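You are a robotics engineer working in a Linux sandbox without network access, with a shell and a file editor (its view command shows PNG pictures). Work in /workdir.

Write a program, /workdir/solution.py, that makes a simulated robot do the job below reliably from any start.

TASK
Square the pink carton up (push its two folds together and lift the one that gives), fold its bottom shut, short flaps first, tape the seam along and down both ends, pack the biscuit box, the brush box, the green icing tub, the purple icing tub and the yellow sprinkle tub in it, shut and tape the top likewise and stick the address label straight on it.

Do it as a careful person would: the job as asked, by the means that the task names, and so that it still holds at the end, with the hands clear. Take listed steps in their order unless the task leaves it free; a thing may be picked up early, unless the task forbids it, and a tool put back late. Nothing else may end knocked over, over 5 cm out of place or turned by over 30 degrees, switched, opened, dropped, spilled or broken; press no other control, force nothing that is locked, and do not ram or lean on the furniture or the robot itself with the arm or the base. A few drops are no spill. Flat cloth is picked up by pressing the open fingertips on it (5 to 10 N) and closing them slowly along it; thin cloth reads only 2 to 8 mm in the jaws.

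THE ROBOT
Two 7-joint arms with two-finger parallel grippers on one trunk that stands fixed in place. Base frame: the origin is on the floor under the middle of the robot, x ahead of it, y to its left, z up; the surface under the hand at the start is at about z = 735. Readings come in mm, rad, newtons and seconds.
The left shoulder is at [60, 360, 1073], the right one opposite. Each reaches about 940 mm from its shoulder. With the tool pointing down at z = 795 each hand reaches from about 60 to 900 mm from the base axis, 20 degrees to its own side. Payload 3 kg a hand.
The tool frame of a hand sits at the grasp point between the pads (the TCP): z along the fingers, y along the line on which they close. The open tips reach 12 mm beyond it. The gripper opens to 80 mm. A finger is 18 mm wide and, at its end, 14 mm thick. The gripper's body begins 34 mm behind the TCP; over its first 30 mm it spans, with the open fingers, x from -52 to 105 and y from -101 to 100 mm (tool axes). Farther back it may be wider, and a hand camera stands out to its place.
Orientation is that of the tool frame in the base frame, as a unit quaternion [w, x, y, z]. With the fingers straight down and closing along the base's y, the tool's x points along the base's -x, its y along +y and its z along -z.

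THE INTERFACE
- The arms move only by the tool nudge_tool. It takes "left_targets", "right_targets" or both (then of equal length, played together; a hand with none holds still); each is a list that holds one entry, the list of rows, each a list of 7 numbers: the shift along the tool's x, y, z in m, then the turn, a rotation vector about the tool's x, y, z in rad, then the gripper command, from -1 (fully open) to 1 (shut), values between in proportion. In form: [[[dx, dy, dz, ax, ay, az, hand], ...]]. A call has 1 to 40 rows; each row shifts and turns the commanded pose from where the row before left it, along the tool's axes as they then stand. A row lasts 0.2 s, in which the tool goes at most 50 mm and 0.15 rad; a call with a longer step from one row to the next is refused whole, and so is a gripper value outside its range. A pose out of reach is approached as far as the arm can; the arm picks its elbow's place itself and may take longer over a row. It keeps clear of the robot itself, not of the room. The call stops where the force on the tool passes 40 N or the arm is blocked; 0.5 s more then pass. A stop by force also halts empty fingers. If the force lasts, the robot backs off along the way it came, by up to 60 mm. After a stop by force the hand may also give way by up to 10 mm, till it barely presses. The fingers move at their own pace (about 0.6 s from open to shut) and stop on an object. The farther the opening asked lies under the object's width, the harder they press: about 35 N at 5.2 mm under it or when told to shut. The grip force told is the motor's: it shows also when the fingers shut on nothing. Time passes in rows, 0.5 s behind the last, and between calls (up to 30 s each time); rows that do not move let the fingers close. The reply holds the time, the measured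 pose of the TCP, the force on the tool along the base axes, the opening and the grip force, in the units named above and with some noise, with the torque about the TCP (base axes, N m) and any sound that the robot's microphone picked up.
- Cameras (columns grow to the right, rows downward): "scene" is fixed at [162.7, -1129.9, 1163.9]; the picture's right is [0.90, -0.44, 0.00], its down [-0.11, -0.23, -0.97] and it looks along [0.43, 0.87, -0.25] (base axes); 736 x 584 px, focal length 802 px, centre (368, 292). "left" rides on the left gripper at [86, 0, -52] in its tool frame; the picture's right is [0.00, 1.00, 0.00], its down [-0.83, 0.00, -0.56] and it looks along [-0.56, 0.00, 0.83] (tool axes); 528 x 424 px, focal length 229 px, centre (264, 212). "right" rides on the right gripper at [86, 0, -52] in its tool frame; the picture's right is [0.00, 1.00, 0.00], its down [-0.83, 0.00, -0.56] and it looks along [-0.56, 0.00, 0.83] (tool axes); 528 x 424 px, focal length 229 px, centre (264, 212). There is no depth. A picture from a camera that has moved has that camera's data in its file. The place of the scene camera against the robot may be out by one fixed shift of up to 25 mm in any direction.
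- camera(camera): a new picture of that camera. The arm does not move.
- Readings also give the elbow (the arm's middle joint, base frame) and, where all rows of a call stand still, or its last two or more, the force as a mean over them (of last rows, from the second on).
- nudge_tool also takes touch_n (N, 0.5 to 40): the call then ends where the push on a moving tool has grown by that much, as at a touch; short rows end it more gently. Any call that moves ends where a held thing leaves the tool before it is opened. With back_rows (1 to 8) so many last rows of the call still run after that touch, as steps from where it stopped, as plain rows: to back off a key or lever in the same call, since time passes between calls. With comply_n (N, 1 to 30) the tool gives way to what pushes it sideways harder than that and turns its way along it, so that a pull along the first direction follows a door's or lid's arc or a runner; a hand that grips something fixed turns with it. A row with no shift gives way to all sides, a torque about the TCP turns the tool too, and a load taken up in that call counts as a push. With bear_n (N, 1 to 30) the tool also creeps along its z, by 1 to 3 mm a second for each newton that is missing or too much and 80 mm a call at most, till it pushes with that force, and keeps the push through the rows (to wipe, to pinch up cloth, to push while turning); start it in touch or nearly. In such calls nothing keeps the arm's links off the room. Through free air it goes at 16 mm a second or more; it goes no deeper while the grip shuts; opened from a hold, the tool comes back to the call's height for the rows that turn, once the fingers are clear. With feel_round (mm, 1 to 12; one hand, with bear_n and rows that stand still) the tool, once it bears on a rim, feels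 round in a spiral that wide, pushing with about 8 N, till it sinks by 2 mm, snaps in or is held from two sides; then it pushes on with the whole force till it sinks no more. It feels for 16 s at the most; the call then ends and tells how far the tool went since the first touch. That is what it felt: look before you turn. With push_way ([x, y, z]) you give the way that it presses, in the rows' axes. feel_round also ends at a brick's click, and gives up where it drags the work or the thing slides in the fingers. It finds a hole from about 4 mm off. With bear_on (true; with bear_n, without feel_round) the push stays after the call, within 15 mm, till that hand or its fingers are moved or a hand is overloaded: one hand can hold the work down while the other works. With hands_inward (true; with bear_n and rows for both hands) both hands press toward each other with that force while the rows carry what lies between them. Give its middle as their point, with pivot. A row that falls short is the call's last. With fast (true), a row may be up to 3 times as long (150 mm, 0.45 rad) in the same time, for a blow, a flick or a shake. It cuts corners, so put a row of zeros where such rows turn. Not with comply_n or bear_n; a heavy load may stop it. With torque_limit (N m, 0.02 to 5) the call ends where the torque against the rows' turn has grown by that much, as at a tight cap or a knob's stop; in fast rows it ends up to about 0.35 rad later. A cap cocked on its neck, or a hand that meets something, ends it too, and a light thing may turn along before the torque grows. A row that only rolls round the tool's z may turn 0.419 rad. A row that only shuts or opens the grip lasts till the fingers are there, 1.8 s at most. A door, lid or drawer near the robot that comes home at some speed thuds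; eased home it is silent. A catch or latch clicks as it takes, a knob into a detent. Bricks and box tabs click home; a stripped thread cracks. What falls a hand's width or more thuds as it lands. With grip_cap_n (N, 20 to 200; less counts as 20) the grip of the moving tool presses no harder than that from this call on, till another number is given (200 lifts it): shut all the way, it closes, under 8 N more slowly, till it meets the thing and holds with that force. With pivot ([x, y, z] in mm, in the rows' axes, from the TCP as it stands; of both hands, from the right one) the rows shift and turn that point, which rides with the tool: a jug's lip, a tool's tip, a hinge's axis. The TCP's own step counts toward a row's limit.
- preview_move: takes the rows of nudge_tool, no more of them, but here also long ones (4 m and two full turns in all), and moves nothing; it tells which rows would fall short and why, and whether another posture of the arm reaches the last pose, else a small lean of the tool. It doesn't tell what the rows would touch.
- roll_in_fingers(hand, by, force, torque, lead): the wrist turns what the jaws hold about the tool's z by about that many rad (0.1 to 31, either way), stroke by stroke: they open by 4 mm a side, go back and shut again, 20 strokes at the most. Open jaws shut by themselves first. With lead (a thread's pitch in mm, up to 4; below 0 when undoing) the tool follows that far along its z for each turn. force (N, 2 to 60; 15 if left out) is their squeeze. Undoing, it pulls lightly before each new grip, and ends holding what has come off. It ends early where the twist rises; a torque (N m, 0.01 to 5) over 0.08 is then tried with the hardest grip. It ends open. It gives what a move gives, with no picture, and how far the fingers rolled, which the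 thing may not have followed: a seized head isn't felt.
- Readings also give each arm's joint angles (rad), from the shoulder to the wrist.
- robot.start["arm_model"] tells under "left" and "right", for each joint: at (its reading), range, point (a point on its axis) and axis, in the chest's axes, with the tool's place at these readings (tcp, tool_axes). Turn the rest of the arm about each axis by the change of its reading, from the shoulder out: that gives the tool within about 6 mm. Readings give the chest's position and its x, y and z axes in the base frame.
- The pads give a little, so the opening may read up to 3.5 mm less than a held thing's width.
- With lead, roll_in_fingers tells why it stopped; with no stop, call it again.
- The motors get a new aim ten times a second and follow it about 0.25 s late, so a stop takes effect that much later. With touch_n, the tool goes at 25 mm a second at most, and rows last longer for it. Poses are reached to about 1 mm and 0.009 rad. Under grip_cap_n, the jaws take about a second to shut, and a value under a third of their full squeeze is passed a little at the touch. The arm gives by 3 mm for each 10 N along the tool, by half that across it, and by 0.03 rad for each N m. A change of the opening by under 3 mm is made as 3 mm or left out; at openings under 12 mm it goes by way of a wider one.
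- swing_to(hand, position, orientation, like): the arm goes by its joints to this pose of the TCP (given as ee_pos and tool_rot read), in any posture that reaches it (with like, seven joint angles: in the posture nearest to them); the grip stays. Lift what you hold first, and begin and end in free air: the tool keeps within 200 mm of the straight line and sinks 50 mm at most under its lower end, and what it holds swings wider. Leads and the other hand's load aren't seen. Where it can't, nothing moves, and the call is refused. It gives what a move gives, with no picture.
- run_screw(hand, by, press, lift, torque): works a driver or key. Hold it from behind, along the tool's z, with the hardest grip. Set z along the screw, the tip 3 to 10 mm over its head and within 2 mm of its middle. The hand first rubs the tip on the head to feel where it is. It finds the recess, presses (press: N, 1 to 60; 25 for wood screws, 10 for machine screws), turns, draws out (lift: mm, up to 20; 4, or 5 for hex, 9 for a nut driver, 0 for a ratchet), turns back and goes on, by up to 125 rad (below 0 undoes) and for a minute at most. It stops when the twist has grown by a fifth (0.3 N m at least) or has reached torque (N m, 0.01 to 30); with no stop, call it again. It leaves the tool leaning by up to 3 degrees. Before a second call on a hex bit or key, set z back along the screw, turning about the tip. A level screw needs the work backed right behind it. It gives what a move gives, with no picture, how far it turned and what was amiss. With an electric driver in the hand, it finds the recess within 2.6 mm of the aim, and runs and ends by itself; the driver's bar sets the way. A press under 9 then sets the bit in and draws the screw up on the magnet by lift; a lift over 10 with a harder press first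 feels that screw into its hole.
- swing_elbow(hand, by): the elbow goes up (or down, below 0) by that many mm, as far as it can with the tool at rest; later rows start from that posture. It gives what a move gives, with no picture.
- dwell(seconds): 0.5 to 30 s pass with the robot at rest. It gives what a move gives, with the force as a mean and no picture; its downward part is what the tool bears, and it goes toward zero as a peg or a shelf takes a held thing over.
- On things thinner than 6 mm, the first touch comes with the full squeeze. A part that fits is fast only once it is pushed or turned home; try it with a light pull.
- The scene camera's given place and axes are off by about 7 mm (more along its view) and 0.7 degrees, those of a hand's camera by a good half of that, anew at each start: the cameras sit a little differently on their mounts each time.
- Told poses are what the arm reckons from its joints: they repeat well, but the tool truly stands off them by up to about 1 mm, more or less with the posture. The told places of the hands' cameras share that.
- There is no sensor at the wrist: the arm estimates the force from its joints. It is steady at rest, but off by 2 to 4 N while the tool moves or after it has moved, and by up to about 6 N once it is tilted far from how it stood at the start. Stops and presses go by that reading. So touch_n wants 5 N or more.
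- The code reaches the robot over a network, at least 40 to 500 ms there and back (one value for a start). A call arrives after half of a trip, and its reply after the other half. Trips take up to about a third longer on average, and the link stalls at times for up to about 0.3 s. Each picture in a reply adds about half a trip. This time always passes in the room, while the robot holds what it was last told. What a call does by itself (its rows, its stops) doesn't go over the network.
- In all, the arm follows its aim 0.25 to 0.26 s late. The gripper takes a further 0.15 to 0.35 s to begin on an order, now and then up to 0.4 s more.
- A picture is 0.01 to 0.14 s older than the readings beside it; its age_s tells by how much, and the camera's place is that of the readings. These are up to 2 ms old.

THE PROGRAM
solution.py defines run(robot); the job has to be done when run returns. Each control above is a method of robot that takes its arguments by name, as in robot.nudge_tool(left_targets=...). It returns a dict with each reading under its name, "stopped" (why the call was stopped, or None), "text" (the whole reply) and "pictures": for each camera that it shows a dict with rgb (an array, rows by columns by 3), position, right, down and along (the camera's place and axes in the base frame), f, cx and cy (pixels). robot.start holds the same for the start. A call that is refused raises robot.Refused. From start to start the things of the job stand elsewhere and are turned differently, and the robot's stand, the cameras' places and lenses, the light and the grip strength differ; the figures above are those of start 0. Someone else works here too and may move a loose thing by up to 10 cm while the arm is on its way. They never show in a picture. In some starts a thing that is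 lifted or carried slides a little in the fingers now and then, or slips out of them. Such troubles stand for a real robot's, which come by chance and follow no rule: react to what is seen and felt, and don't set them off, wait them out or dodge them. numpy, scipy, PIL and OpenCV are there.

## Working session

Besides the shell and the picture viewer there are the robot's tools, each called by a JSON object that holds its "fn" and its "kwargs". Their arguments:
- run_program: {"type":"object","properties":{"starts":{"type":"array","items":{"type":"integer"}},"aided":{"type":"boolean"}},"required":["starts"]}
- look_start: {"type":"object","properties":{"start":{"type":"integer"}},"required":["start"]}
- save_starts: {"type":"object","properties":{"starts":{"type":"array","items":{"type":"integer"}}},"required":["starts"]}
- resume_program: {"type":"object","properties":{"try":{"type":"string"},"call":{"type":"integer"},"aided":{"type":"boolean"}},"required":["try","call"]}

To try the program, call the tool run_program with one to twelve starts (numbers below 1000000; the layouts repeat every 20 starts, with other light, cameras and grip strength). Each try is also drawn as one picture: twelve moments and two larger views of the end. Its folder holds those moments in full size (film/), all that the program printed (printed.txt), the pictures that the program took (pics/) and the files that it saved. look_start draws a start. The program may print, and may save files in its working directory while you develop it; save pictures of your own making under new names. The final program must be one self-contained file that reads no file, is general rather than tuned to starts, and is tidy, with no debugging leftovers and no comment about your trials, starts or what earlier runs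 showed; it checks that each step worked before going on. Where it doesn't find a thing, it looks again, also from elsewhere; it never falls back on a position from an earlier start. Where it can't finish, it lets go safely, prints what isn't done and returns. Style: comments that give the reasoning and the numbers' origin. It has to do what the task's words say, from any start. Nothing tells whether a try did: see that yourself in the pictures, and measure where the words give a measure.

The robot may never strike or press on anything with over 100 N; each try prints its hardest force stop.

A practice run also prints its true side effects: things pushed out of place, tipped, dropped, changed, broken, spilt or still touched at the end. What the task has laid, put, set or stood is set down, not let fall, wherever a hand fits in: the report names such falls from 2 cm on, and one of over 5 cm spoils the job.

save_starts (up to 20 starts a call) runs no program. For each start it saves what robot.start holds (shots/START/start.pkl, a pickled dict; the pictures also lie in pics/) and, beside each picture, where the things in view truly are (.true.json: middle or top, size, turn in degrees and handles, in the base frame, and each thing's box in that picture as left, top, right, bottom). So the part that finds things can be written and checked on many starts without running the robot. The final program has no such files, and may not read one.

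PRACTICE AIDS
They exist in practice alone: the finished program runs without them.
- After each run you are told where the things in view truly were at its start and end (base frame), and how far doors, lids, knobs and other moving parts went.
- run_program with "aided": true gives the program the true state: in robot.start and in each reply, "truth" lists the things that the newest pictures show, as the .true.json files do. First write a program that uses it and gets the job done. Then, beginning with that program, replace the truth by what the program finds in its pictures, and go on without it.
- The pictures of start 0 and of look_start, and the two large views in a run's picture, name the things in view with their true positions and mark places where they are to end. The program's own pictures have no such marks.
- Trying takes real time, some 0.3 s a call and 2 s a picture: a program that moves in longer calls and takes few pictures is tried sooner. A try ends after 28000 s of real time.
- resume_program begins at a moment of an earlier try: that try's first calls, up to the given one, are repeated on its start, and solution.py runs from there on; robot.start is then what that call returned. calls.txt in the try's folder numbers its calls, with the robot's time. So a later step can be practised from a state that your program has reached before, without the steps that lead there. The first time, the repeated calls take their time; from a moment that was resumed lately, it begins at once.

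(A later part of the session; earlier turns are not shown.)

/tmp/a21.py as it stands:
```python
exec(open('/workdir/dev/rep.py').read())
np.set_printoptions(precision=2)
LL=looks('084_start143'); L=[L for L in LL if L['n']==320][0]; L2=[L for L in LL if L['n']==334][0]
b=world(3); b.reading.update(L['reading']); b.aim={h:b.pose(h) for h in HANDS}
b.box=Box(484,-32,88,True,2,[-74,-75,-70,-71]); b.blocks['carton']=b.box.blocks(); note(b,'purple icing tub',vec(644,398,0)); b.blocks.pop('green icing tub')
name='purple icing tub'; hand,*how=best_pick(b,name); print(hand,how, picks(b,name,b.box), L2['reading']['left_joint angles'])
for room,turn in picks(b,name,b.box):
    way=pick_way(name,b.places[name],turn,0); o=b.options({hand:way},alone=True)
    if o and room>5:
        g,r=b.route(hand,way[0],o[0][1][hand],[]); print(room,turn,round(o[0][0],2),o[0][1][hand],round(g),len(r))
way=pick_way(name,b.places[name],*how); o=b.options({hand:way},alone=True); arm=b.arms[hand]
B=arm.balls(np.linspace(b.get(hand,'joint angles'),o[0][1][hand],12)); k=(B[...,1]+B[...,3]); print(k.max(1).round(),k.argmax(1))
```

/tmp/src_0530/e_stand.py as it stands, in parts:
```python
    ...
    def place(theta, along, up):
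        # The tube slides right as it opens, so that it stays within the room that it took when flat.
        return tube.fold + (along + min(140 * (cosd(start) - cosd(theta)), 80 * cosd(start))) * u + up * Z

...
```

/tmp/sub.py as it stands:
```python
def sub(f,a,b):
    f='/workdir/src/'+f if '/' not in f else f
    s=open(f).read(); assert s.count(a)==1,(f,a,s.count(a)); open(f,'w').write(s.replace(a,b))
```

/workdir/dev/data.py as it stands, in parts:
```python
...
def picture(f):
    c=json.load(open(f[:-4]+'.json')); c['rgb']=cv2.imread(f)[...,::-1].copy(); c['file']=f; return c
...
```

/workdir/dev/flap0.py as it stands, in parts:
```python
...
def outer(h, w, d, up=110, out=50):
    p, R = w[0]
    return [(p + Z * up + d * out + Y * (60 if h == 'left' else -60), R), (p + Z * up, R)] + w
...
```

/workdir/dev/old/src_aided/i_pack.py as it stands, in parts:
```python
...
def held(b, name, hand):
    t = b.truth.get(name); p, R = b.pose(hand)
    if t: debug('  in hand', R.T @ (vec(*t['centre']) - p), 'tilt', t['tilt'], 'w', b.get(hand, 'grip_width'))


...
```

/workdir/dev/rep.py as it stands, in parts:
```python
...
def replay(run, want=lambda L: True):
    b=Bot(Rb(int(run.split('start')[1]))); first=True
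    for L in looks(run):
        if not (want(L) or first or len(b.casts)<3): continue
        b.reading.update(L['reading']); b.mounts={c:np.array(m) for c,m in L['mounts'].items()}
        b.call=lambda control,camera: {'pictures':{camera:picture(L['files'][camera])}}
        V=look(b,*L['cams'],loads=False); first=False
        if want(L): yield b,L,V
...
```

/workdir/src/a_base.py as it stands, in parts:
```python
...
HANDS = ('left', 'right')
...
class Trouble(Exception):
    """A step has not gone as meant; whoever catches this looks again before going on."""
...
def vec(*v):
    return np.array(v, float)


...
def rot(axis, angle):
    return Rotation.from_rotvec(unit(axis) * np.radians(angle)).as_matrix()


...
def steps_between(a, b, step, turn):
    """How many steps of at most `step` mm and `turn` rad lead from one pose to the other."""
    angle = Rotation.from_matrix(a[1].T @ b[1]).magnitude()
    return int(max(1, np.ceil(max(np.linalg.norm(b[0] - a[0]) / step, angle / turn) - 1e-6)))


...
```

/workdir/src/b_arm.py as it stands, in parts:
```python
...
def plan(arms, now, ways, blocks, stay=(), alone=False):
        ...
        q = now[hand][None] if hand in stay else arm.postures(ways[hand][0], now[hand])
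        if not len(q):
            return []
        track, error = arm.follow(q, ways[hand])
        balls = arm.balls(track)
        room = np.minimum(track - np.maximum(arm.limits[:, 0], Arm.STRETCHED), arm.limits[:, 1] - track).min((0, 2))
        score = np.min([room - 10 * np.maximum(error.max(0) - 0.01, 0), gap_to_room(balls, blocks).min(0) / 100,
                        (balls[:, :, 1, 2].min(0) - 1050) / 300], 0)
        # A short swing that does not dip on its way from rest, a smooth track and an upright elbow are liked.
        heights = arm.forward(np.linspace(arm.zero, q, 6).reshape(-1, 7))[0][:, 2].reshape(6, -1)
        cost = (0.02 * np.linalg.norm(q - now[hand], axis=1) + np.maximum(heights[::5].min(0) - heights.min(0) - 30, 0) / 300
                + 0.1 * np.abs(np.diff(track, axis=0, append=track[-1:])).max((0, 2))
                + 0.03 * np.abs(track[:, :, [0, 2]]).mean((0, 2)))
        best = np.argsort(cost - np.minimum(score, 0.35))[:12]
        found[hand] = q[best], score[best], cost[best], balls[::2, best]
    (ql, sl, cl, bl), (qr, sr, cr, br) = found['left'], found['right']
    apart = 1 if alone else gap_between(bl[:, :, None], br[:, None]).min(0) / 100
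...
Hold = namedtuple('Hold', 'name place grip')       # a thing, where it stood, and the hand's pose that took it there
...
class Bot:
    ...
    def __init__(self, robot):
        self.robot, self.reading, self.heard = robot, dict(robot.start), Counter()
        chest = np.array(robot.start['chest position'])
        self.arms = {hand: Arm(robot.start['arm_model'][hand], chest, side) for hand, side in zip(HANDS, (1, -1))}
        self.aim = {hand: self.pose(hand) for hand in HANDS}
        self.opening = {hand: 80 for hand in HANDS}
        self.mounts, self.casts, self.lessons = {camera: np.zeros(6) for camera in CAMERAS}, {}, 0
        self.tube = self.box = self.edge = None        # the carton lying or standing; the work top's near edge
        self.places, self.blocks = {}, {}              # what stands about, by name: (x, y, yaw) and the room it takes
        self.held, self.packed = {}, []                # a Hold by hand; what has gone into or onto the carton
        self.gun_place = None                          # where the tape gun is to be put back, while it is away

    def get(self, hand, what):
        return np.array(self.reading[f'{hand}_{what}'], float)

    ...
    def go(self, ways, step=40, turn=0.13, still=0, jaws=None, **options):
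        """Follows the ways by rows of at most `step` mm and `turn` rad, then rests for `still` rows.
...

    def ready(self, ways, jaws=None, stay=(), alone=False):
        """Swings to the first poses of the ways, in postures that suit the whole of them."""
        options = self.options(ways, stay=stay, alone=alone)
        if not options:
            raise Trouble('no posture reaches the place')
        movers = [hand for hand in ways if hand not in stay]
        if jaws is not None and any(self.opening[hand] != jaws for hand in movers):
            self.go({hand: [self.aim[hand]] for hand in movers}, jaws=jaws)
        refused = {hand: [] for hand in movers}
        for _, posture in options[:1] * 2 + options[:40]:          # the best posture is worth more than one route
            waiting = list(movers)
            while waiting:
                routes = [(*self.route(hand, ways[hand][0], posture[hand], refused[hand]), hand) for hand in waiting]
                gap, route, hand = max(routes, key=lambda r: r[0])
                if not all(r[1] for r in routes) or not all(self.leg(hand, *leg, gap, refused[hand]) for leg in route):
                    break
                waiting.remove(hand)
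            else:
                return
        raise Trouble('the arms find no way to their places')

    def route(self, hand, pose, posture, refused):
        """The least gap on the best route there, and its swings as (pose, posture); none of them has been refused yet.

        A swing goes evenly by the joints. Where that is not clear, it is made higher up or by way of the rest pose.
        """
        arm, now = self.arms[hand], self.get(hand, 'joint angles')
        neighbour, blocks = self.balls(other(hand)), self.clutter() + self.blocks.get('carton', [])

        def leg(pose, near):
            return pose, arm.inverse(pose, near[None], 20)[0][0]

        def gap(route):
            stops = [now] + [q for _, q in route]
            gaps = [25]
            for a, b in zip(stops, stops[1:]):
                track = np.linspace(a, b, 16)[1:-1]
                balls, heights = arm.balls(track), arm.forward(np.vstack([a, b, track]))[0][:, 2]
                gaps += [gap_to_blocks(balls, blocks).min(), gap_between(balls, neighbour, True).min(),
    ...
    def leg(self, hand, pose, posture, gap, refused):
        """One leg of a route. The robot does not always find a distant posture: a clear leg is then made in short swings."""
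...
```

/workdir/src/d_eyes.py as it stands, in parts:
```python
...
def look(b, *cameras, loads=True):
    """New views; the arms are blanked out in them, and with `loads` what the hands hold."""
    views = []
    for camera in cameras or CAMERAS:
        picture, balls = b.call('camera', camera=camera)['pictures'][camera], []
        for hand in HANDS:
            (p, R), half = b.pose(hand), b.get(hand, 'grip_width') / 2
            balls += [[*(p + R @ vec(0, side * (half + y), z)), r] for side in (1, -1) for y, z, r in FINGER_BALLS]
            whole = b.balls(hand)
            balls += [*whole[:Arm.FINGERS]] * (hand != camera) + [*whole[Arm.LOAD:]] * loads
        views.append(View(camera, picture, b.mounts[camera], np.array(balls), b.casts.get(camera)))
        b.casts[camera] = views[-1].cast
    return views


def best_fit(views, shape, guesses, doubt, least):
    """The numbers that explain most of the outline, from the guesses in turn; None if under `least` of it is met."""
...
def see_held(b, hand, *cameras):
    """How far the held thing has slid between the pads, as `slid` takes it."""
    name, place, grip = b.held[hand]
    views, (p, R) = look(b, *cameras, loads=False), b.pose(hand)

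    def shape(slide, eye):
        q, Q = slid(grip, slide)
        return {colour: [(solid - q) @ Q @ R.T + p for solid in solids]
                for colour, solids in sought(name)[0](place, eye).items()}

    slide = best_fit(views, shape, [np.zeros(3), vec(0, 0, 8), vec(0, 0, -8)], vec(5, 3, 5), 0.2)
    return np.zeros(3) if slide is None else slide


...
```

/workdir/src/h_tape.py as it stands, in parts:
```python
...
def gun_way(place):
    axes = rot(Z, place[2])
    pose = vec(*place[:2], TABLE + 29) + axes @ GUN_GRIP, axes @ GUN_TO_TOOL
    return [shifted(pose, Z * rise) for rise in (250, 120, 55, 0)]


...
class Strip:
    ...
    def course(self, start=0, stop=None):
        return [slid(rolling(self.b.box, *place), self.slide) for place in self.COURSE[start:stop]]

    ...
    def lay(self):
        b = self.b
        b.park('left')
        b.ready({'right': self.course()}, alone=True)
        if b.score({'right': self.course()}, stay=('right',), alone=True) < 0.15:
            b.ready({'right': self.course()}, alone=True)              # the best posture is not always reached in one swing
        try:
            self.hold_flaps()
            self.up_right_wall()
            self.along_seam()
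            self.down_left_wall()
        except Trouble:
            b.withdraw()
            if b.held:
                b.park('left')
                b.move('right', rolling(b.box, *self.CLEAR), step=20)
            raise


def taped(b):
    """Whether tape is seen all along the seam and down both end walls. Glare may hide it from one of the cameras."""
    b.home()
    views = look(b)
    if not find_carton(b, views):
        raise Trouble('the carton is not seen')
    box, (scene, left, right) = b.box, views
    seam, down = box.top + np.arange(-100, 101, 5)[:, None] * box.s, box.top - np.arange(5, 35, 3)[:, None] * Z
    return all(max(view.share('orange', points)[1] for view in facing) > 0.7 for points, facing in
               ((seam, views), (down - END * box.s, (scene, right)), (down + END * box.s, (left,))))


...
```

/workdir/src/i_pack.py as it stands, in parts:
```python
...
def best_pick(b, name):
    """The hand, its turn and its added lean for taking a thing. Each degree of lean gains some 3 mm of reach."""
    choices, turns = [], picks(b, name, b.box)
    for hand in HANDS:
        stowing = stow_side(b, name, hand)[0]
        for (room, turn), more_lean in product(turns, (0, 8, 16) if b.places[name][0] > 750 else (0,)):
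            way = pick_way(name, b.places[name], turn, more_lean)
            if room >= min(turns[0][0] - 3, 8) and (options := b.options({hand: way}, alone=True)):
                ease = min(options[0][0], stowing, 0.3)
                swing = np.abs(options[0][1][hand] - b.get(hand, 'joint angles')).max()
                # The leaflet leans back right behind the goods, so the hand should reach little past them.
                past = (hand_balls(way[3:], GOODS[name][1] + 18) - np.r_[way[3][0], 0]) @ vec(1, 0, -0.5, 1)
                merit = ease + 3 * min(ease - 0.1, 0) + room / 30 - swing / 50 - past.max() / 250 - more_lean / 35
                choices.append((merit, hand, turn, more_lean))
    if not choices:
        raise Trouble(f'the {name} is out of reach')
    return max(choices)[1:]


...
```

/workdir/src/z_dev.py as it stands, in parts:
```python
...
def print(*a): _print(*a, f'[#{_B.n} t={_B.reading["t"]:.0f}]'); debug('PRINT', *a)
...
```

```bash
cd /workdir; cat > /tmp/p1.py <<'EOF'
exec(open('/tmp/sub.py').read())
sub('b_arm.py', """        # A short swing that does not dip""", """        # With the first and third axes in line, the robot shares the turn between them up to 0.65 rad otherwise than asked.
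        in_line = np.abs(q[:, 1]) < 0.1
        score = np.where(np.abs(q[:, None] - q).max(2) <= 0.65 * np.outer(in_line, in_line), score, np.inf).min(1)
        # A short swing that does not dip""")
s=open('/workdir/src/b_arm.py').read()
i=s.index("    def ready(self"); j=s.index("    def route(self")
s=s[:i]+'''    def ready(self, ways, jaws=None, stay=(), alone=False):
        """Swings to the first poses of the ways, in postures that suit the whole of them."""
        firsts = {hand: way[0] for hand, way in ways.items() if hand not in stay}
        for _ in range(3):
            options = self.options(ways, stay=stay, alone=alone)
            if not options:
                raise Trouble('no posture reaches the place')
            if jaws is not None and any(self.opening[hand] != jaws for hand in firsts):
                self.go({hand: [self.aim[hand]] for hand in firsts}, jaws=jaws)
            self.travel(firsts, options)
            # The robot may land in another posture than was asked for; a further, short swing mends that.
            wanted, got = options[0][0], self.score(ways, stay=HANDS, alone=alone)
            if got > min(wanted, 0.15) - 0.05:
                return
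        if got < min(wanted, 0) - 0.1:
            raise Trouble('the arms do not get into postures that suit')

    def travel(self, poses, options):
        """Swings the hands to these poses, in the best of the postures that have a clear route, else any route."""
        refused = {hand: [] for hand in poses}
        options = options[:1] * 2 + options[:40]           # the best posture is worth more than one route
        good = [(-10, posture) for score, posture in options[:10] if score > min(options[0][0], 0.12) - 0.02]
        for least, posture in good + [(-np.inf, posture) for _, posture in options]:
            waiting = [hand for hand, pose in poses.items() if steps_between(self.aim[hand], pose, 2, 0.02) > 1
                       or np.abs(posture[hand] - self.get(hand, 'joint angles')).max() > 0.05]
            while waiting:
                routes = [(*self.route(hand, poses[hand], posture[hand], refused[hand]), hand) for hand in waiting]
                gap, route, hand = max(routes, key=lambda r: r[0])
                if gap < least or not all(r[1] for r in routes):
                    break
                if not all(self.leg(hand, *leg, gap, refused[hand]) for leg in route):
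                    break
                waiting.remove(hand)
            else:
                return
        raise Trouble('the arms find no way to their places')

'''+s[j:]
open('/workdir/src/b_arm.py','w').write(s)
sub('h_tape.py', """        if b.score({'right': self.course()}, stay=('right',), alone=True) < 0.15:
            b.ready({'right': self.course()}, alone=True)              # the best posture is not always reached in one swing
""", "")
sub('h_tape.py', "box.top - np.arange(5, 35, 3)[:, None] * Z", "box.top - np.arange(12, 40, 3)[:, None] * Z")
sub('i_pack.py', """                swing = np.abs(options[0][1][hand] - b.get(hand, 'joint angles')).max()
""", """                q = options[0][1][hand]
                # An elbow that is swung far aside sweeps the hand wide on the way.
                swing = np.abs(q - b.get(hand, 'joint angles')).max() + 8 * max(abs(q[1] * np.sin(q[2])) - 0.4, 0)
""")
sub('d_eyes.py', """    slide = best_fit(views, shape, [np.zeros(3), vec(0, 0, 8), vec(0, 0, -8)], vec(5, 3, 5), 0.2)
    return np.zeros(3) if slide is None else slide
""", """    # It mostly turns a little; but a long thing that hangs down may also drop a good way before it is caught again.
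    lengthwise = (rot(Z, place[2]) @ -X @ grip[1])[[0, 2]]
    for guesses in ([vec(0, 0, a) for a in (0, 8, -8)], [vec(*(by * lengthwise), 0) for by in (25, 50, 75, 100)]):
        if (slide := best_fit(views, shape, guesses, vec(5, 3, 5), 0.2)) is not None:
            return slide
    return np.zeros(3)
""")
EOF
python3 /tmp/p1.py; dev/b.sh; grep -n "see_held" src/*.py; python3 /tmp/a17.py | grep -E "actual|plan" | awk 'NR%5==1||NR%5==2'; python3 /tmp/a21.py | head -1 | cut -c1-20; python3 - <<'EOF'
exec(open('/workdir/dev/rep.py').read())
for b,L,V in replay('084_start143', lambda L: L['n']==517):
    pl=vec(521,-405,3); b.held['right']=Hold('tape gun',pl,gun_way(pl)[-1]); b.call=lambda control,camera: {'pictures':{camera:picture(L['files'][camera])}}
    print(see_held(b,'right','scene','left'))
EOF
```

```text
src/d_eyes.py:150:def see_held(b, hand, *cameras):
src/h_tape.py:34:    return see_held(b, 'right', 'scene', 'left')
src/z_dev.py:81:@_wrap(G, 'see_held')
084_start144 475 actual [ 0.36  0.02  0.27  2.19  0.19  0.84 -1.08] before 456 [ 0.06 -0.42  0.07  2.33  0.03  1.23  0.12] [ 479.8  300.2 1139.8]
   plan 0.24 [ 1.36  0.03 -0.74  2.19  0.22  0.85 -1.1 ]
084_start144 528 actual [ 0.76  0.03 -0.14  2.17  0.2   0.85 -1.11] before 510 [ 0.04 -0.42  0.09  2.33  0.04  1.24  0.11] [ 480.1  299.6 1139.7]
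   plan 0.24 [ 1.36  0.05 -0.75  2.16  0.24  0.86 -1.16]
084_start147 437 actual [ 0.61  0.    0.04  2.21  0.19  0.83 -1.04] before 418 [ 0.07 -0.42  0.07  2.33  0.03  1.23  0.12] [ 479.6  299.9 1140.2]
   plan 0.23 [ 1.36  0.   -0.72  2.21  0.19  0.83 -1.06]
084_start147 485 actual [ 0.36  0.01  0.27  2.2   0.19  0.84 -1.07] before 466 [ 0.06 -0.42  0.07  2.32  0.03  1.24  0.12] [ 480.1  299.9 1139.9]
   plan 0.23 [ 1.36  0.01 -0.73  2.2   0.2   0.84 -1.09]
084_start166 477 actual [ 0.74 -0.02  0.01  2.25  0.17  0.81 -0.94] before 461 [ 0.07 -0.42  0.06  2.33  0.03  1.24  0.12] [ 479.7  300.3 1139.9]
   plan 0.07 [ 1.6  -0.04 -0.85  2.25  0.14  0.8  -0.92]
078_start133 454 actual [ 0.74 -0.   -0.05  2.22  0.18  0.82 -0.99] before 440 [ 0.07 -0.42  0.07  2.32  0.03  1.24  0.12] [ 480.1  300.1 1140.1]
   plan 0.16 [ 1.48  0.01 -0.79  2.2   0.2   0.83 -1.03]
084_start153 469 actual [ 0.81  0.   -0.12  2.21  0.19  0.82 -1.04] before 453 [ 0.07 -0.42  0.07  2.33  0.02  1.24  0.12] [ 479.8  300.5 1139.6]
   plan 0.15 [ 1.48  0.01 -0.79  2.21  0.2   0.83 -1.05]
left [315, 0] [(15, 
[ 73.8 -12.   -6.7]
```

```bash
cd /workdir; cat src/c_things.py src/e_stand.py src/g_carry.py
```

```text
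# ---------------------------------------------------------------- the things' shapes

TABLE = 735                      # height of the work top
LENGTH, WIDTH, WALL = 210, 150, 101      # the carton between its creases
FLAP, CARD = 75, 3
END = LENGTH / 2 + CARD          # from the carton's middle to the outside of an end wall
SIDES = ('left', 'right', 'far', 'near')   # the standing carton's flaps, as the robot sees them
# Length, width, height and colour of the goods, in the order of packing.
GOODS = {'green icing tub': (48, 48, 36, 'green'), 'purple icing tub': (48, 48, 36, 'purple'),
         'yellow sprinkle tub': (48, 48, 36, 'yellow'), 'biscuit box': (105, 52, 34, 'cream'),
         'brush box': (140, 34, 20, 'blue')}
LABEL_LENGTH, LABEL_WIDTH, FEEDER_TOP = 114, 76, TABLE + 75
TIP = 12.4                       # a fingertip's reach beyond the TCP; it is 18 wide


class Tube:
    """The carton lying on its front wall, flat or opened to the angle `theta`.

    `fold` is the middle of its left fold, `u` points to the right one and `v` toward the top flaps.
    """

    def __init__(self, x, y, yaw, theta):
        self.fold, self.yaw, self.theta = vec(x, y, TABLE), yaw, theta
        self.u = vec(cosd(yaw), sind(yaw), 0)
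        self.v = np.cross(Z, self.u)

    def numbers(self):
        return vec(*self.fold[:2], self.yaw, self.theta)

    def blocks(self):
        reach = LENGTH + WIDTH * cosd(self.theta)
        return [(*(self.fold + reach / 2 * self.u)[:2], self.yaw, max(reach, LENGTH) / 2 + CARD, WALL / 2 + FLAP,
                 TABLE + 2 * CARD + WIDTH * sind(self.theta), 0)]


class Box:
    """The standing carton.

    `rim` is the middle between the upper long creases, `s` points along the seam to the left and `f`
    across it, away from the robot. `skew` is how far the end walls are turned from square, and `flaps`
    tells how far each upper flap is folded in (0 upright, 90 shut), by the way it lies from the middle.
    """

    def __init__(self, x, y, yaw, upright, skew=0.0, flaps=(0, 0, 0, 0)):
        self.upright, self.skew, self.flaps = upright, skew, dict(zip(SIDES, flaps))
        self.rim = vec(x, y, TABLE + WALL + (CARD if upright else FLAP + 0.5))
        self.yaw = wrap(yaw - 90, 180) + 90
        self.s = vec(cosd(self.yaw), sind(self.yaw), 0)
        self.f = np.cross(self.s, Z)
        self.top = self.rim + CARD * Z

    def numbers(self):
        return vec(*self.rim[:2], self.yaw, self.skew, *self.flaps.values())

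    def foot(self, height):
        return vec(*self.rim[:2], TABLE + height)

    def surrounds(self, place):
        off = vec(*place[:2], 0) - self.rim
        return abs(off @ self.s) < LENGTH / 2 and abs(off @ self.f) < WIDTH / 2

    def blocks(self):
        def out(*sides):
            return max(CARD, *(-FLAP * sind(self.flaps[side]) for side in sides))

        top = self.rim[2] + max(CARD, *(FLAP * cosd(self.flaps[side]) + CARD for side in SIDES))
        return [(*self.rim[:2], self.yaw, LENGTH / 2 + out('left', 'right'), WIDTH / 2 + CARD, top, 0),
                (*self.rim[:2], self.yaw, END, WIDTH / 2 + out('far', 'near'), top, 0)]


def tip_pose(point, R, edge):
    """The pose that puts a fingertip's edge (+1: the one on the camera's side) on a point."""
    return point - R @ vec(9 * edge, 0, TIP), R


def leaning(out, lean):
    """Fingers down, the hand leaning by this much toward `out`, with its camera on that side."""
    return frame(-Z * cosd(lean) - out * sind(lean), out)


# ---------------------------------------------------------------- squaring the carton up

BENT = 134                       # the wall creases spring back by some 44 degrees, so they go that far past square


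def square_ways(tube):
    """Both hands' poses that open the lying tube and bend it past square, by stages.

    The left fingers stop the left fold. The pad of the right hand's outer finger sits in the right fold and
    leads it on its arc. From square on, its press holds the tube on the table, and the left hand makes way.
    """
    u, start = tube.u, tube.theta
    hand = rot(tube.v, 4) @ frame(-Z, -tube.v)             # 4 degrees keep the inner finger just off the top wall

    def place(theta, along, up):
        # The tube slides right as it opens, so that it stays within the room that it took when flat.
        return tube.fold + (along + min(140 * (cosd(start) - cosd(theta)), 80 * cosd(start))) * u + up * Z

    def stop(theta, gap):
        # From 57 degrees on the wall meets the back of the hand, 39 mm ahead of the fingers and 64 mm above the fold.
        along = min(-CARD * sind(theta), (64 * cosd(theta) - CARD) / sind(theta) - 39)
        return tip_pose(place(theta, along - gap, 2.7), leaning(-u, 3), -1)

    def lead(theta, gap, press):
        # Only a push on the upper layer opens the flat carton, so the fingertip begins 1.5 mm above the hinge.
        up = CARD + 0.5 + WIDTH * sind(theta) + np.interp(theta, (20, 45), (1.5, 0)) - press
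        return place(theta, LENGTH + WIDTH * cosd(theta) + gap, up) - hand @ vec(0, -40, TIP), hand

    def squeezed(theta):
        # The arms give about 1 mm for each newton of squeeze between them, and 1 mm for 3 N of press.
        overlap = np.interp(theta, (6, 25, 45), (9, 7, 4))
        return stop(theta, -overlap), lead(theta, -overlap, np.interp(theta, (45, 85), (0, 5)))

    rising = np.r_[start + np.arange(0, 6, 2), np.linspace(start + 8, 93, 12)] if start < 80 else [start, max(start, 93)]
    over = np.linspace(rising[-1], BENT, 7)
    held, aside = lead(rising[-1], -2, 5), shifted(stop(87, 60), 200 * Z)
    stages = {'down': [[shifted(pose, rise * Z) for pose in (stop(start, 10), lead(start, 9, 0))] for rise in (170, 50, 0)],
              'raise': [squeezed(a) for a in rising],
              'leave': [(shifted(stop(rising[-1], 12), 60 * Z), held), (aside, held)],
              'bend': [(aside, lead(a, -1, np.interp(a, (100, BENT), (5, 1.5)))) for a in over],
              'ease': [(aside, lead(a, 0, 1.5)) for a in (*over[-2:0:-1], 91)],
              'away': [(aside, lead(91, 0, -8)), (aside, lead(91, 10, -90))]}
    return {name: paired(moments) for name, moments in stages.items()}


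def outline(corners):
    """Small balls along the sides of a polygon."""
    return np.array([[*(p + (q - p) * k), 3] for p, q in zip(corners, np.roll(corners, 1, 0)) for k in np.arange(0, 1, 0.05)])


def room_for(b, flat):
    """The least gap that the squaring hands, and the flat carton itself, leave to the things about."""
    stages = square_ways(flat)
    hands = np.vstack([hand_balls([stages['down'][hand][-1], *stages['raise'][hand][::3]], opening)
                       for hand, opening in zip(HANDS, (50, 80))])
    card = outline([flat.fold + 10 * Z + i * flat.u + j * flat.v for i, j in ((0, 126), (0, -126), (360, -126), (360, 126))])
    return min(gap_to_blocks(hands, b.clutter()), gap_to_blocks(card, b.clutter()) + 8)


def make_room(b, flat):
    """Slides the flat carton a little under two fingertips where the hands would not fit beside its folds; tells if it did."""
    def moved(dx, dy, turn):
        x, y, _ = flat.fold + 180 * flat.u + vec(dx, dy, 0) - 180 * rot(Z, turn) @ flat.u
        return Tube(x, y, flat.yaw + turn, flat.theta)

    if flat.theta > 8 or room_for(b, flat) > 6:
        return False
    moves = [vec(dx, dy, turn) for dx in (0, -20, -35, -50) for dy in range(-45, 46, 15) for turn in (0, -6, 6, -12, 12)]
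    goal = moved(*max(moves, key=lambda m: min(room_for(b, moved(*m)), 12) - np.linalg.norm(m * vec(1, 1, 2)) / 15))
    if room_for(b, goal) < room_for(b, flat) + 3:
        return False
    start, end = ((tube.fold + 180 * tube.u + (6 + TIP) * Z, frame(-Z, -tube.v)) for tube in (flat, goal))
    hand = 'left' if start[0][1] > 0 else 'right'
    b.ready({hand: [shifted(start, 200 * Z), start, end]}, 80)
    b.drag(hand, start, end)
    b.tube = goal
    b.home()
    see_carton(b)
    return True


def open_tube(b):
    for _ in range(3):                                     # the fingertips may slip on the card
        if not make_room(b, b.tube):
            break
    b.jaws('left', 50, still=0)
    b.jaws('right', 80, still=0)
    b.ready(joined(square_ways(b.tube)))
    for stage in (1, 2):
        before, tube = b.tube, see_carton(b)
        if np.linalg.norm(tube.fold - before.fold) > 20:
            raise Trouble('the carton has been moved')
        stages = square_ways(tube)
        if b.go(part(stages['down'], 1, stage + 1), **({'step': 5, 'touch_n': 10} if stage == 2 else {})):
            raise Trouble('a hand meets something beside the carton')
    b.tube = Tube(*(tube.fold + 80 * cosd(tube.theta) * tube.u)[:2], tube.yaw, 89)
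    for name, step in (('raise', 6), ('leave', 30), ('bend', 8), ('ease', 10), ('away', 30)):
        b.go(stages[name], step=step, still=3)
        if name == 'bend':
            b.dwell(4)                                     # a crease takes its set only with time


def square_up(b):
    if b.tube.theta < 83 or b.tube.theta > 95:
        open_tube(b)
    if not 83 <= see_carton(b).theta <= 95:
        raise Trouble('the carton does not stay square')


# ---------------------------------------------------------------- moving the carton

def footprint(box):
    return outline([box.foot(15) + END * i * box.s + 78 * j * box.f for i, j in ((1, 1), (1, -1), (-1, -1), (-1, 1))])


def best_place(b, upright, nearest, hands_for, room_at):
    """Square to the robot and near where both arms work best, with 15 mm of room round carton and hands if that can be."""
    def merit(box):
        room = min(gap_to_blocks(footprint(box), b.clutter()) - 10, gap_to_blocks(hand_balls(hands_for(box), 80), b.clutter()))
        return min(room, room_at(box), 15) - np.hypot(box.rim[0] - 510, 1.5 * (box.rim[1] + 45 + 10 * upright)) / 15

    boxes = [Box(x, y, 90, upright, 0, [90] * 4) for x in range(nearest, 640, 10) for y in range(-95, 6, 10) if x > b.edge + 80]
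    return Box(*max(boxes, key=merit).numbers()[:3], upright)


def work_place(b, upright):
    """Where the carton is shut and taped. The arms need it at least 440 mm ahead for that."""
    peeling = hand_balls(peel_way(b.places['label'])[1:3], 50)

    def hands_for(box):
        if upright:
            return clasp(box.rim - 14 * Z, 90, 0, 14)
        return clasp(box.foot(146) + 37 * box.f, 90, 30, 14) + clasp(box.top - 75 * Z, 90, 180, 14)

    def room_at(box):
        return min(gap_to_blocks(taping_balls(box), b.blocks['label']), gap_to_blocks(peeling, box.blocks()) if upright else 15)

    return best_place(b, upright, 440, hands_for, room_at)


def clasp(middle, yaw, roll, gap, pitch=7):
    """Both hands with their fingertips flat on the end walls, `gap` off them; at roll 0 the cameras are up.

    Only the tips' flat ends have grip on card, so the hands slope by no more than 7 degrees while they hold.
    """
    s, pitch = vec(cosd(yaw), sind(yaw), 0), pitch * cosd(roll)
    poses = []
    for out in (s, -s):
        up = rot(s, roll) @ Z
        R = frame(-out * cosd(pitch) - up * sind(pitch), up)
        poses.append((middle + out * (END + gap + 9 * sind(abs(pitch))) - R[:, 2] * TIP, R))
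    return poses


def roll_ways(start, end, height=965):
    """Clasps the carton, lifts it, rolls it and sets it down; start and end are (middle, yaw, roll) of the clasp."""
    def at(place, rise, gap, pitch=7):
        return clasp(place[0] + rise * Z, *place[1:], gap, pitch)

    # 5 mm of overlap a side presses with some 15 N; at 965 mm the corners swing clear of the goods.
    rolling = [[a + (b - a) * k for a, b in zip(start, end)] for k in np.linspace(0, 1, 11)]
    stages = {'near': [at(start, 190, 50, 25), at(start, 0, 14)], 'press': [at(start, 0, -5), at(start, 15, -5)],
              'roll': [at(place, height - place[0][2], -5) for place in rolling] + [at(end, 12, -5)],
              'set': [at(end, 0, -5), at(end, 0, 14)], 'away': [at(end, 210, 50, 25)]}
    return {name: paired(moments) for name, moments in stages.items()}


def roll_carton(b, choices_for, goal, opening):
    """Takes the carton to the goal by the best of the ways that `choices_for` makes for it as it is seen."""
    def merit(stages):
        room = min(gap_to_blocks(hand_balls(way, opening), b.clutter()) for way in joined(stages).values())
        return min(b.score(joined(stages)), 0.15) + min(room, 15) / 100

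    choices = choices_for(b.box or b.tube)
    best = max(range(len(choices)), key=lambda k: merit(choices[k]))
    b.ready(joined(choices[best]), opening)
    stages = choices_for(see_carton(b))[best]
    b.go(stages['near'], step=30, turn=0.12)
    b.go(stages['press'], step=5)
    try:
        b.go(stages['roll'], step=25, turn=0.12)
    except Trouble:                                        # it is not left in the air: back the way it came
        ways = joined(stages)
        reached = min(range(2, 16), key=lambda k: steps_between(b.aim['left'], ways['left'][k], 1, 0.005))
        b.go({hand: way[max(reached - 1, 2):0:-1] for hand, way in ways.items()}, step=10, turn=0.08)
        raise
    b.box = goal
    b.go(stages['set'], step=4)
    b.go(stages['away'], step=35, turn=0.12)
    see_carton(b)


def upend(b):
    """Stands the squared tube bottom up.

    The clasp is high and 20 mm toward the bottom flaps, which keeps the hands above the goods at both ends.
    """
    def choice(tube, up, roll):
        start = tube.fold + (LENGTH / 2 + (up - CARD) * cosd(tube.theta)) * tube.u - 20 * tube.v + up * Z
        end = goal.foot(FLAP + WALL / 2 + 21) + (up - CARD - WIDTH / 2) * goal.f
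        return roll_ways((start, tube.yaw + 180, roll), (end, goal.yaw, roll + 90))

    def choices_for(tube):
        return [choice(tube, up, roll) for up in (115, 127) for roll in (-90, -60, -45, -30, -135, -180)]

    if not b.box:
        goal = work_place(b, False)
        roll_carton(b, choices_for, goal, 20)


def turn_over(b):
    """The clasp begins as low as the cameras, which hang down then, allow. The wrists still end lower than the feeder."""
    def choices_for(box):
        return [roll_ways((box.top - 75 * Z, box.yaw, -180), (goal.foot(76), goal.yaw, 0))]

    if not b.box.upright:
        # Nearer than 440 mm the arms get cramped, so the carton goes there only to keep a wrist off something.
        goal = best_place(b, True, 410, lambda box: clasp(box.foot(76), 90, 0, 14), lambda box: 6 if box.rim[0] >= 440 else 2)
        roll_carton(b, choices_for, goal, 80)


def recentre(b):
    """Lifts a carton that has been moved away back to its work place, unless splayed flaps cover its end walls."""
    def choices_for(box):
        return [roll_ways((box.rim - 14 * Z, box.yaw, 0), (goal.rim - 14 * Z, goal.yaw, 0), box.rim[2])]

    goal = work_place(b, b.box.upright)
    goal.flaps = b.box.flaps
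    astray = np.linalg.norm(goal.rim - b.box.rim) > 40 or abs(b.box.yaw - 90) > 12 or b.box.rim[0] < 425
    if astray and min(goal.flaps[side] for side in HANDS) > -15:
        roll_carton(b, choices_for, goal, 80)


def shove(b, goal):
    """Slides the open carton to the goal, with two fingers against a wall from inside; they also square it to the robot."""
    for axis, half in (('f', WIDTH / 2), ('s', LENGTH / 2), ('f', WIDTH / 2)):
        def to_go(box):
            return (goal.rim - box.rim) @ getattr(box, axis) * getattr(box, axis)

        def way_for(box):
            out = unit(to_go(box))
            R = frame(-Z, -rot(Z, goal.yaw - box.yaw) @ out)
            start = box.rim - 11 * Z + (half - 9) * out
            end = start + to_go(box) - 8 * out
            return [(p, R) for p in (start - 12 * out + 120 * Z, start - 12 * out, end + 8 * out, end, end + 120 * Z)]

        if np.linalg.norm(to_go(b.box)) > 12:
            hand = max(HANDS, key=lambda hand: b.score({hand: way_for(b.box)}, alone=True))
            b.park(other(hand))
            b.ready({hand: way_for(b.box)}, 80)
            way = way_for(see_carton(b))
            b.move(hand, *way[:2], step=20)
            b.box.rim = b.box.rim + to_go(b.box)
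            b.move(hand, *way[2:4], step=8)
            b.move(hand, way[4])
            see_carton(b)
```

```bash
cd /workdir; cat src/j_label.py src/k_main.py
```

```text
# ---------------------------------------------------------------- the address label

LABEL_BITE = 17                  # how much of the label's free end the fingers take


def pinching(tip, way, pitch):
    """The left hand's pose that holds the label at this point, running along `way` and down by `pitch`.

    The fingers cross the label at 35 degrees. Straight along it, the wrist would be stretched and could not turn.
    """
    R = frame(way * cosd(pitch) - Z * sind(pitch), np.cross(Z, way)) @ rot(Y, 35)
    return tip - R[:, 2] * TIP, R


def peel_way(place):
    """Gets under the end that overhangs the feeder, lifts that stiff end as the jaws shut, and draws the label off."""
    way = rot(Z, place[2]) @ X
    tip = vec(*place[:2], FEEDER_TOP) - way * (LABEL_LENGTH / 2 - LABEL_BITE)
    return [pinching(tip + Z * up - way * back, way, pitch) for back, up, pitch in
            ((50, 130, 35), (50, 35, 35), (0, 7, 35), (0, 17, 35), (20, 55, 35), (0, 200, 85))]


def label_spot(box, along):
    # As on the leaflet: in the middle of one long flap's length, 33 mm beside the seam.
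    return box.top + 33 * box.f + along * box.s


def lay_way(box):
    """The hanging end lands first; the hand then draws back and down, so that the label trails and cannot curl under.

    Held flatter than this, the wrist would be stretched and the elbow would swing out to the wall.
    """
    return [pinching(label_spot(box, along) + up * Z, -box.s, pitch) for along, up, pitch in
            ((50, 190, 85), (-21, 122, 65), (-21, 90, 65), (-2, 79, 65), (17, 59, 65), (28, 39, 65), (35, 23, 65))]


def press_way(box, along, lean):
    pose = tip_pose(label_spot(box, along), leaning(-box.s, lean), 1 if lean else 0)
    return [shifted(pose, up * Z) for up in (10, -8)]


def press(b, way):
    """Comes down to a touch and 3 mm on, which is some 10 N."""
    b.move('right', way[0], step=20)
    b.move('right', way[1], touch_n=6)
    b.shift('right', -3 * Z, still=3)


def peel(b):
    b.park('right')
    b.ready({'left': peel_way(b.places['label']) + lay_way(b.box)}, 50)
    close_in(b, 'left', 'label', lambda place: peel_way(place)[:3])
    way = peel_way(b.places['label'])
    b.move('left', way[1])
    b.move('left', way[2], step=6, still=1)
    b.jaws('left', 14)
    b.move('left', way[3], step=4, still=4, jaws=0)
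    b.held['left'] = Hold('label', b.places['label'], way[3])
    b.move('left', way[4], step=6)
    b.move('left', way[5], lay_way(b.box)[0], step=25)


def lay_label(b):
    """The right hand pins the label's far end before the left one lets go; it would else follow the fingers."""
    way = lay_way(b.box)
    if b.score({'left': way}, stay=('left',), alone=True) < 0.25:
        with suppress(Trouble):
            b.ready({'left': way})                         # the long way here has let the posture drift
    watch = shifted(press_way(b.box, -45, 35)[0], 130 * Z - 70 * b.box.s)
    b.ready({'left': way + way[-1:], 'right': [watch] * len(way) + press_way(b.box, -30, 55)[1:]}, 36, stay=('left',))
    box = see_carton(b, 'scene', 'right')
    way = lay_way(box)
    b.move('left', *way[:2], step=15)
    b.move('left', *way[2:], step=5)
    first, second = (press_way(box, along, 55) for along in (-46, -30))
    press(b, first)
    b.move('right', first[0])
    press(b, second)
    b.let_go('left', 8)
    b.packed.append('label')
    b.move('left', pinching(label_spot(box, 60) + 43 * Z, -box.s, 65), step=3)
    b.move('left', shifted(way[0], 50 * box.s))
    b.move('right', second[0])


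def rub_label(b):
    b.park('left')
    for along in (-8, 18, 44, -40):
        way = press_way(b.box, along, 0)
        press(b, way)
        b.move('right', way[0])
    b.shift('right', 150 * Z)


def label_on_top(b):
    """The label's (x, y, yaw) on the carton, or None."""
    b.home()
    views, guess = look(b), vec(*label_spot(b.box, 0)[:2], b.box.yaw)
    guesses = [guess + np.r_[along * b.box.s[:2], 0] for along in (0, -25, 25)]
    return best_fit(views[1:], label_shape(b.box.top[2]), guesses, vec(30, 30, 20), 0.5)


def stick_label(b):
    if b.held or label_on_top(b) is None:
        if not b.held:
            recentre(b)
            peel(b)
        lay_label(b)
    else:
        b.ready({'right': [shifted(press_way(b.box, 0, 0)[0], 150 * Z), *press_way(b.box, 0, 0)]}, 36)
    rub_label(b)
    place = label_on_top(b)
    if place is None:
        raise Trouble('the label is not seen on the carton')
    if abs(place[2] - b.box.yaw) > 10:
        print(f'The label is {abs(place[2] - b.box.yaw):.0f} degrees off straight.')


# ---------------------------------------------------------------- the job

STEPS = (('finding the things', survey), ('squaring the carton up', square_up), ('standing it bottom up', upend),
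         ('folding the bottom shut', shut), ('taping the bottom', seal), ('turning the carton over', turn_over),
         ('opening its top out', open_out), *((f'packing the {name}', partial(pack, name=name)) for name in GOODS),
         ('folding the top shut', shut_top), ('taping the top', seal), ('sticking the label on', stick_label))
TRIES = 6                        # each step looks at how things stand and does only what is still missing


def give_up(b):
    """Sets down what is still held, where it was taken, and rests the hands."""
    for hand, (name, _, grip) in list(b.held.items()):
        if name == 'tape gun':
            put_gun_back(b)
        else:
            b.ready({hand: [shifted(grip, 200 * Z), grip]})
            b.move(hand, shifted(grip, 30 * Z), step=20)
            b.move(hand, grip, step=5, touch_n=7)
            b.let_go(hand, min(b.get(hand, 'grip_width') + 16, 80))
            b.shift(hand, 200 * Z, step=20)
    b.home()


def carry_out(b, words, step):
    for tried in range(TRIES):
        try:
            if tried and step is not survey and not b.held:
                survey(b)
            step(b)
            return True
        except Trouble as trouble:
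            print(f'While {words}: {trouble}.')
            b.withdraw()
    return False


def run(robot):
    b = Bot(robot)
    for k, (words, step) in enumerate(STEPS):
        if not carry_out(b, words, step):
            print('Not done: ' + ', '.join(words for words, _ in STEPS[k:]) + '.')
            try:
                give_up(b)
            except Trouble as trouble:
                print(f'While clearing the hands: {trouble}.')
            return
    print('The carton is packed, taped and labelled.')
```

```bash
cd /workdir; for r in runs/07[0-9]_* runs/08*; do [ -f $r/log.txt ] || continue; if grep -q "^PRINT.*tape gun has slipped" $r/log.txt; then echo "$r: $(grep -B2 '^PRINT.*tape gun has slipped' $r/log.txt | grep -E '^#' | tail -1 | cut -c1-70) || $(grep '^PRINT' $r/log.txt | tail -1 | cut -c1-80)"; fi; done; for r in runs/07[0-9]_* runs/08*; do [ -f $r/log.txt ] && grep -q "===== taping the bottom" $r/log.txt && echo $r; done | wc -l; grep -h -B4 "^PRINT.*has slipped" runs/07[0-9]_*/log.txt runs/08*/log.txt | grep "^PRINT" | sed 's/.*: the//' | sort | uniq -c
```

```text
runs/075_start110: #120 223s jaws<let_go R[ 552 -390 1014] F[0 0 0] w49.9 || PRINT Not done: taping the bottom, turning the carton over, opening its top out,
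runs/077_start127:  || PRINT Not done: turning the carton over, opening its top out, packing the green 
runs/078_start138: #428 838s take_gun<seal R[ 529 -394  785] F[ 0  0 -4] w22.0 || PRINT The carton is packed, taped and labelled.
58
      3  biscuit box has slipped out of the hand.
      1  brush box has slipped out of the hand.
      6  held thing left the tool; the commanded pose is now the measured one.
      7  purple icing tub has slipped out of the hand.
      3  tape gun has slipped out of the hand.
      1  yellow sprinkle tub has slipped out of the hand.
      6 PRINT While taping the bottom: a flap has slipped past the fingers.
```

```bash
cd /workdir; for r in runs/07[0-9]_* runs/08*; do [ -f $r/log.txt ] || continue; if grep -q "^PRINT While taping.*\(held thing left\|gun has slipped\)" $r/log.txt; then echo "$r: $(grep -E '^PRINT While taping.*(held thing left|gun has slipped)' $r/log.txt | head -1 | cut -c7-30) $(grep -B12 -E '^PRINT While taping.*(held thing left|gun has slipped)' $r/log.txt | grep -E '^#' | cut -d' ' -f3 | tail -7| tr '\n' ' ' | cut -c1-150) || $(grep '^PRINT' $r/log.txt | tail -1 | cut -c1-60)"; fi; done; grep -v "heard: rip$" runs/077_start127/log.txt | grep -B14 -A16 "gun has slipped" | tail -32 | cut -c1-150
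```

```text
runs/075_start110: While taping the bottom: ready<lay ready<lay ready<lay ready<hold_flaps ready<rest ready<put_gun_back jaws<let_go  || PRINT Not done: taping the bottom, turning the carton over, 
runs/077_start127: While taping the bottom: cut<down_left_wall cut<down_left_wall down_left_wall<lay down_left_wall<lay ready<rest down_left_wall<lay ready<put_gun_back  || PRINT Not done: turning the carton over, opening its top out
runs/078_start138: While taping the top: th ready<take_gun close_in<take_gun close_in<take_gun take_gun<seal take_gun<seal jaws<take take_gun<seal  || PRINT The carton is packed, taped and labelled.
#174 317s down_left_wall<lay R[456 229 938] F[ 2  8 -6] w22.0
#175 319s cut<down_left_wall R[456 219 954] F[ 0  9 -7] w22.0
#176 321s cut<down_left_wall R[458 200 980] F[-1  6 -6] w22.0
#177 323s cut<down_left_wall R[ 460  178 1002] F[ 0  4 -4] w22.0
#178 325s cut<down_left_wall R[ 461  166 1012] F[-2  4 -7] w22.0
#179 326s cut<down_left_wall R[ 462  158 1017] F[ 0  6 -7] w22.0
   >> heard: snap
#180 329s down_left_wall<lay R[ 458  207 1012] F[ 0  0 -6] w22.0
#181 331s down_left_wall<lay L[ 581  -57 1029] F[ 0 -1  0] w80.0
   ready score 0.1
#182 335s ready<rest L[ 580  420 1200] F[ 1  0 -1] w80.0
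#183 342s down_left_wall<lay R[ 490 -275 1222] F[ 0  1 -6] w22.0
#184 348s ready<put_gun_back R[ 496 -398 1014] F[ 1 -1 -5] w22.0
   #186 held tape gun [ 2.7 -2.5 -0.4] 0.48/43 0.48/43 0.48/43 true [-2.1  0.4  1.9]
   >> the tape gun has slipped out of the hand
PRINT While taping the bottom: the tape gun has slipped out of the hand.
#187 353s lift<withdraw R[ 492 -398  994] F[-1 -1  1] w0.0
#188 355s ready<rest L[ 480  300 1140] F[-1 -2  0] w80.0
#189 357s ready<rest R[ 480 -300 1140] F[ 0 -1  0] w0.0
   #192 carton [483. -54.  95.  -3.  92.  92.  90.  90.] 0.89/504 err [ 1.4  0.2  0.7 -0.3] true [91. 92. 90. 90.] 
   #192 find green icing tub [ 686. -264.    0.] 0.74/87 0.75/89 err [ 2. -1.  0.] 
   #192 find purple icing tub [488. 362.   0.] 0.75/57 0.77/60 err [ 1.4 -0.3 -0. ] 
   #192 find yellow sprinkle tub [450. 211.  -4.] 0.89/73 err [ 1.1 -0.9 -0. ] 
   #192 find biscuit box [736.  84.  10.] 0.60/53 0.38/13 0.35/12 0.60/53 1.00/25 err [-1.2 -2.1  0.7] 
   #192 find brush box [690. -73.  72.] 0.85/83 err [ 0.8 -1.1 -0.7] 
   #192 find tape gun [ 472. -449.    5.] 0.83/237 err [ 1.4 -3.1  0.2] 
   #192 find label [637. 270. -27.] 0.49/35 0.22/4 0.21/8 0.49/35 1.00/3 0.22/4 0.19/6 0.41/12 0.97/33 err [ 1.  -0.2 -0.4] 
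   #195 carton [483. -55.  95.  -3.  92.  92.  90.  90.] 0.90/509 err [ 1.3  0.2  0.7 -0.3] true [91. 92. 90. 90.] 
   #195 taped True 
===== turning the carton over 195 357.2 cpu 19
   #195 work_place [500. -55.] 
#196 362s ready<roll_carton L[ 480  300 1140] F[ 0 -1 -1] w80.0 R[ 480 -300 1140] F[ 0 -1  0] w80.0
```

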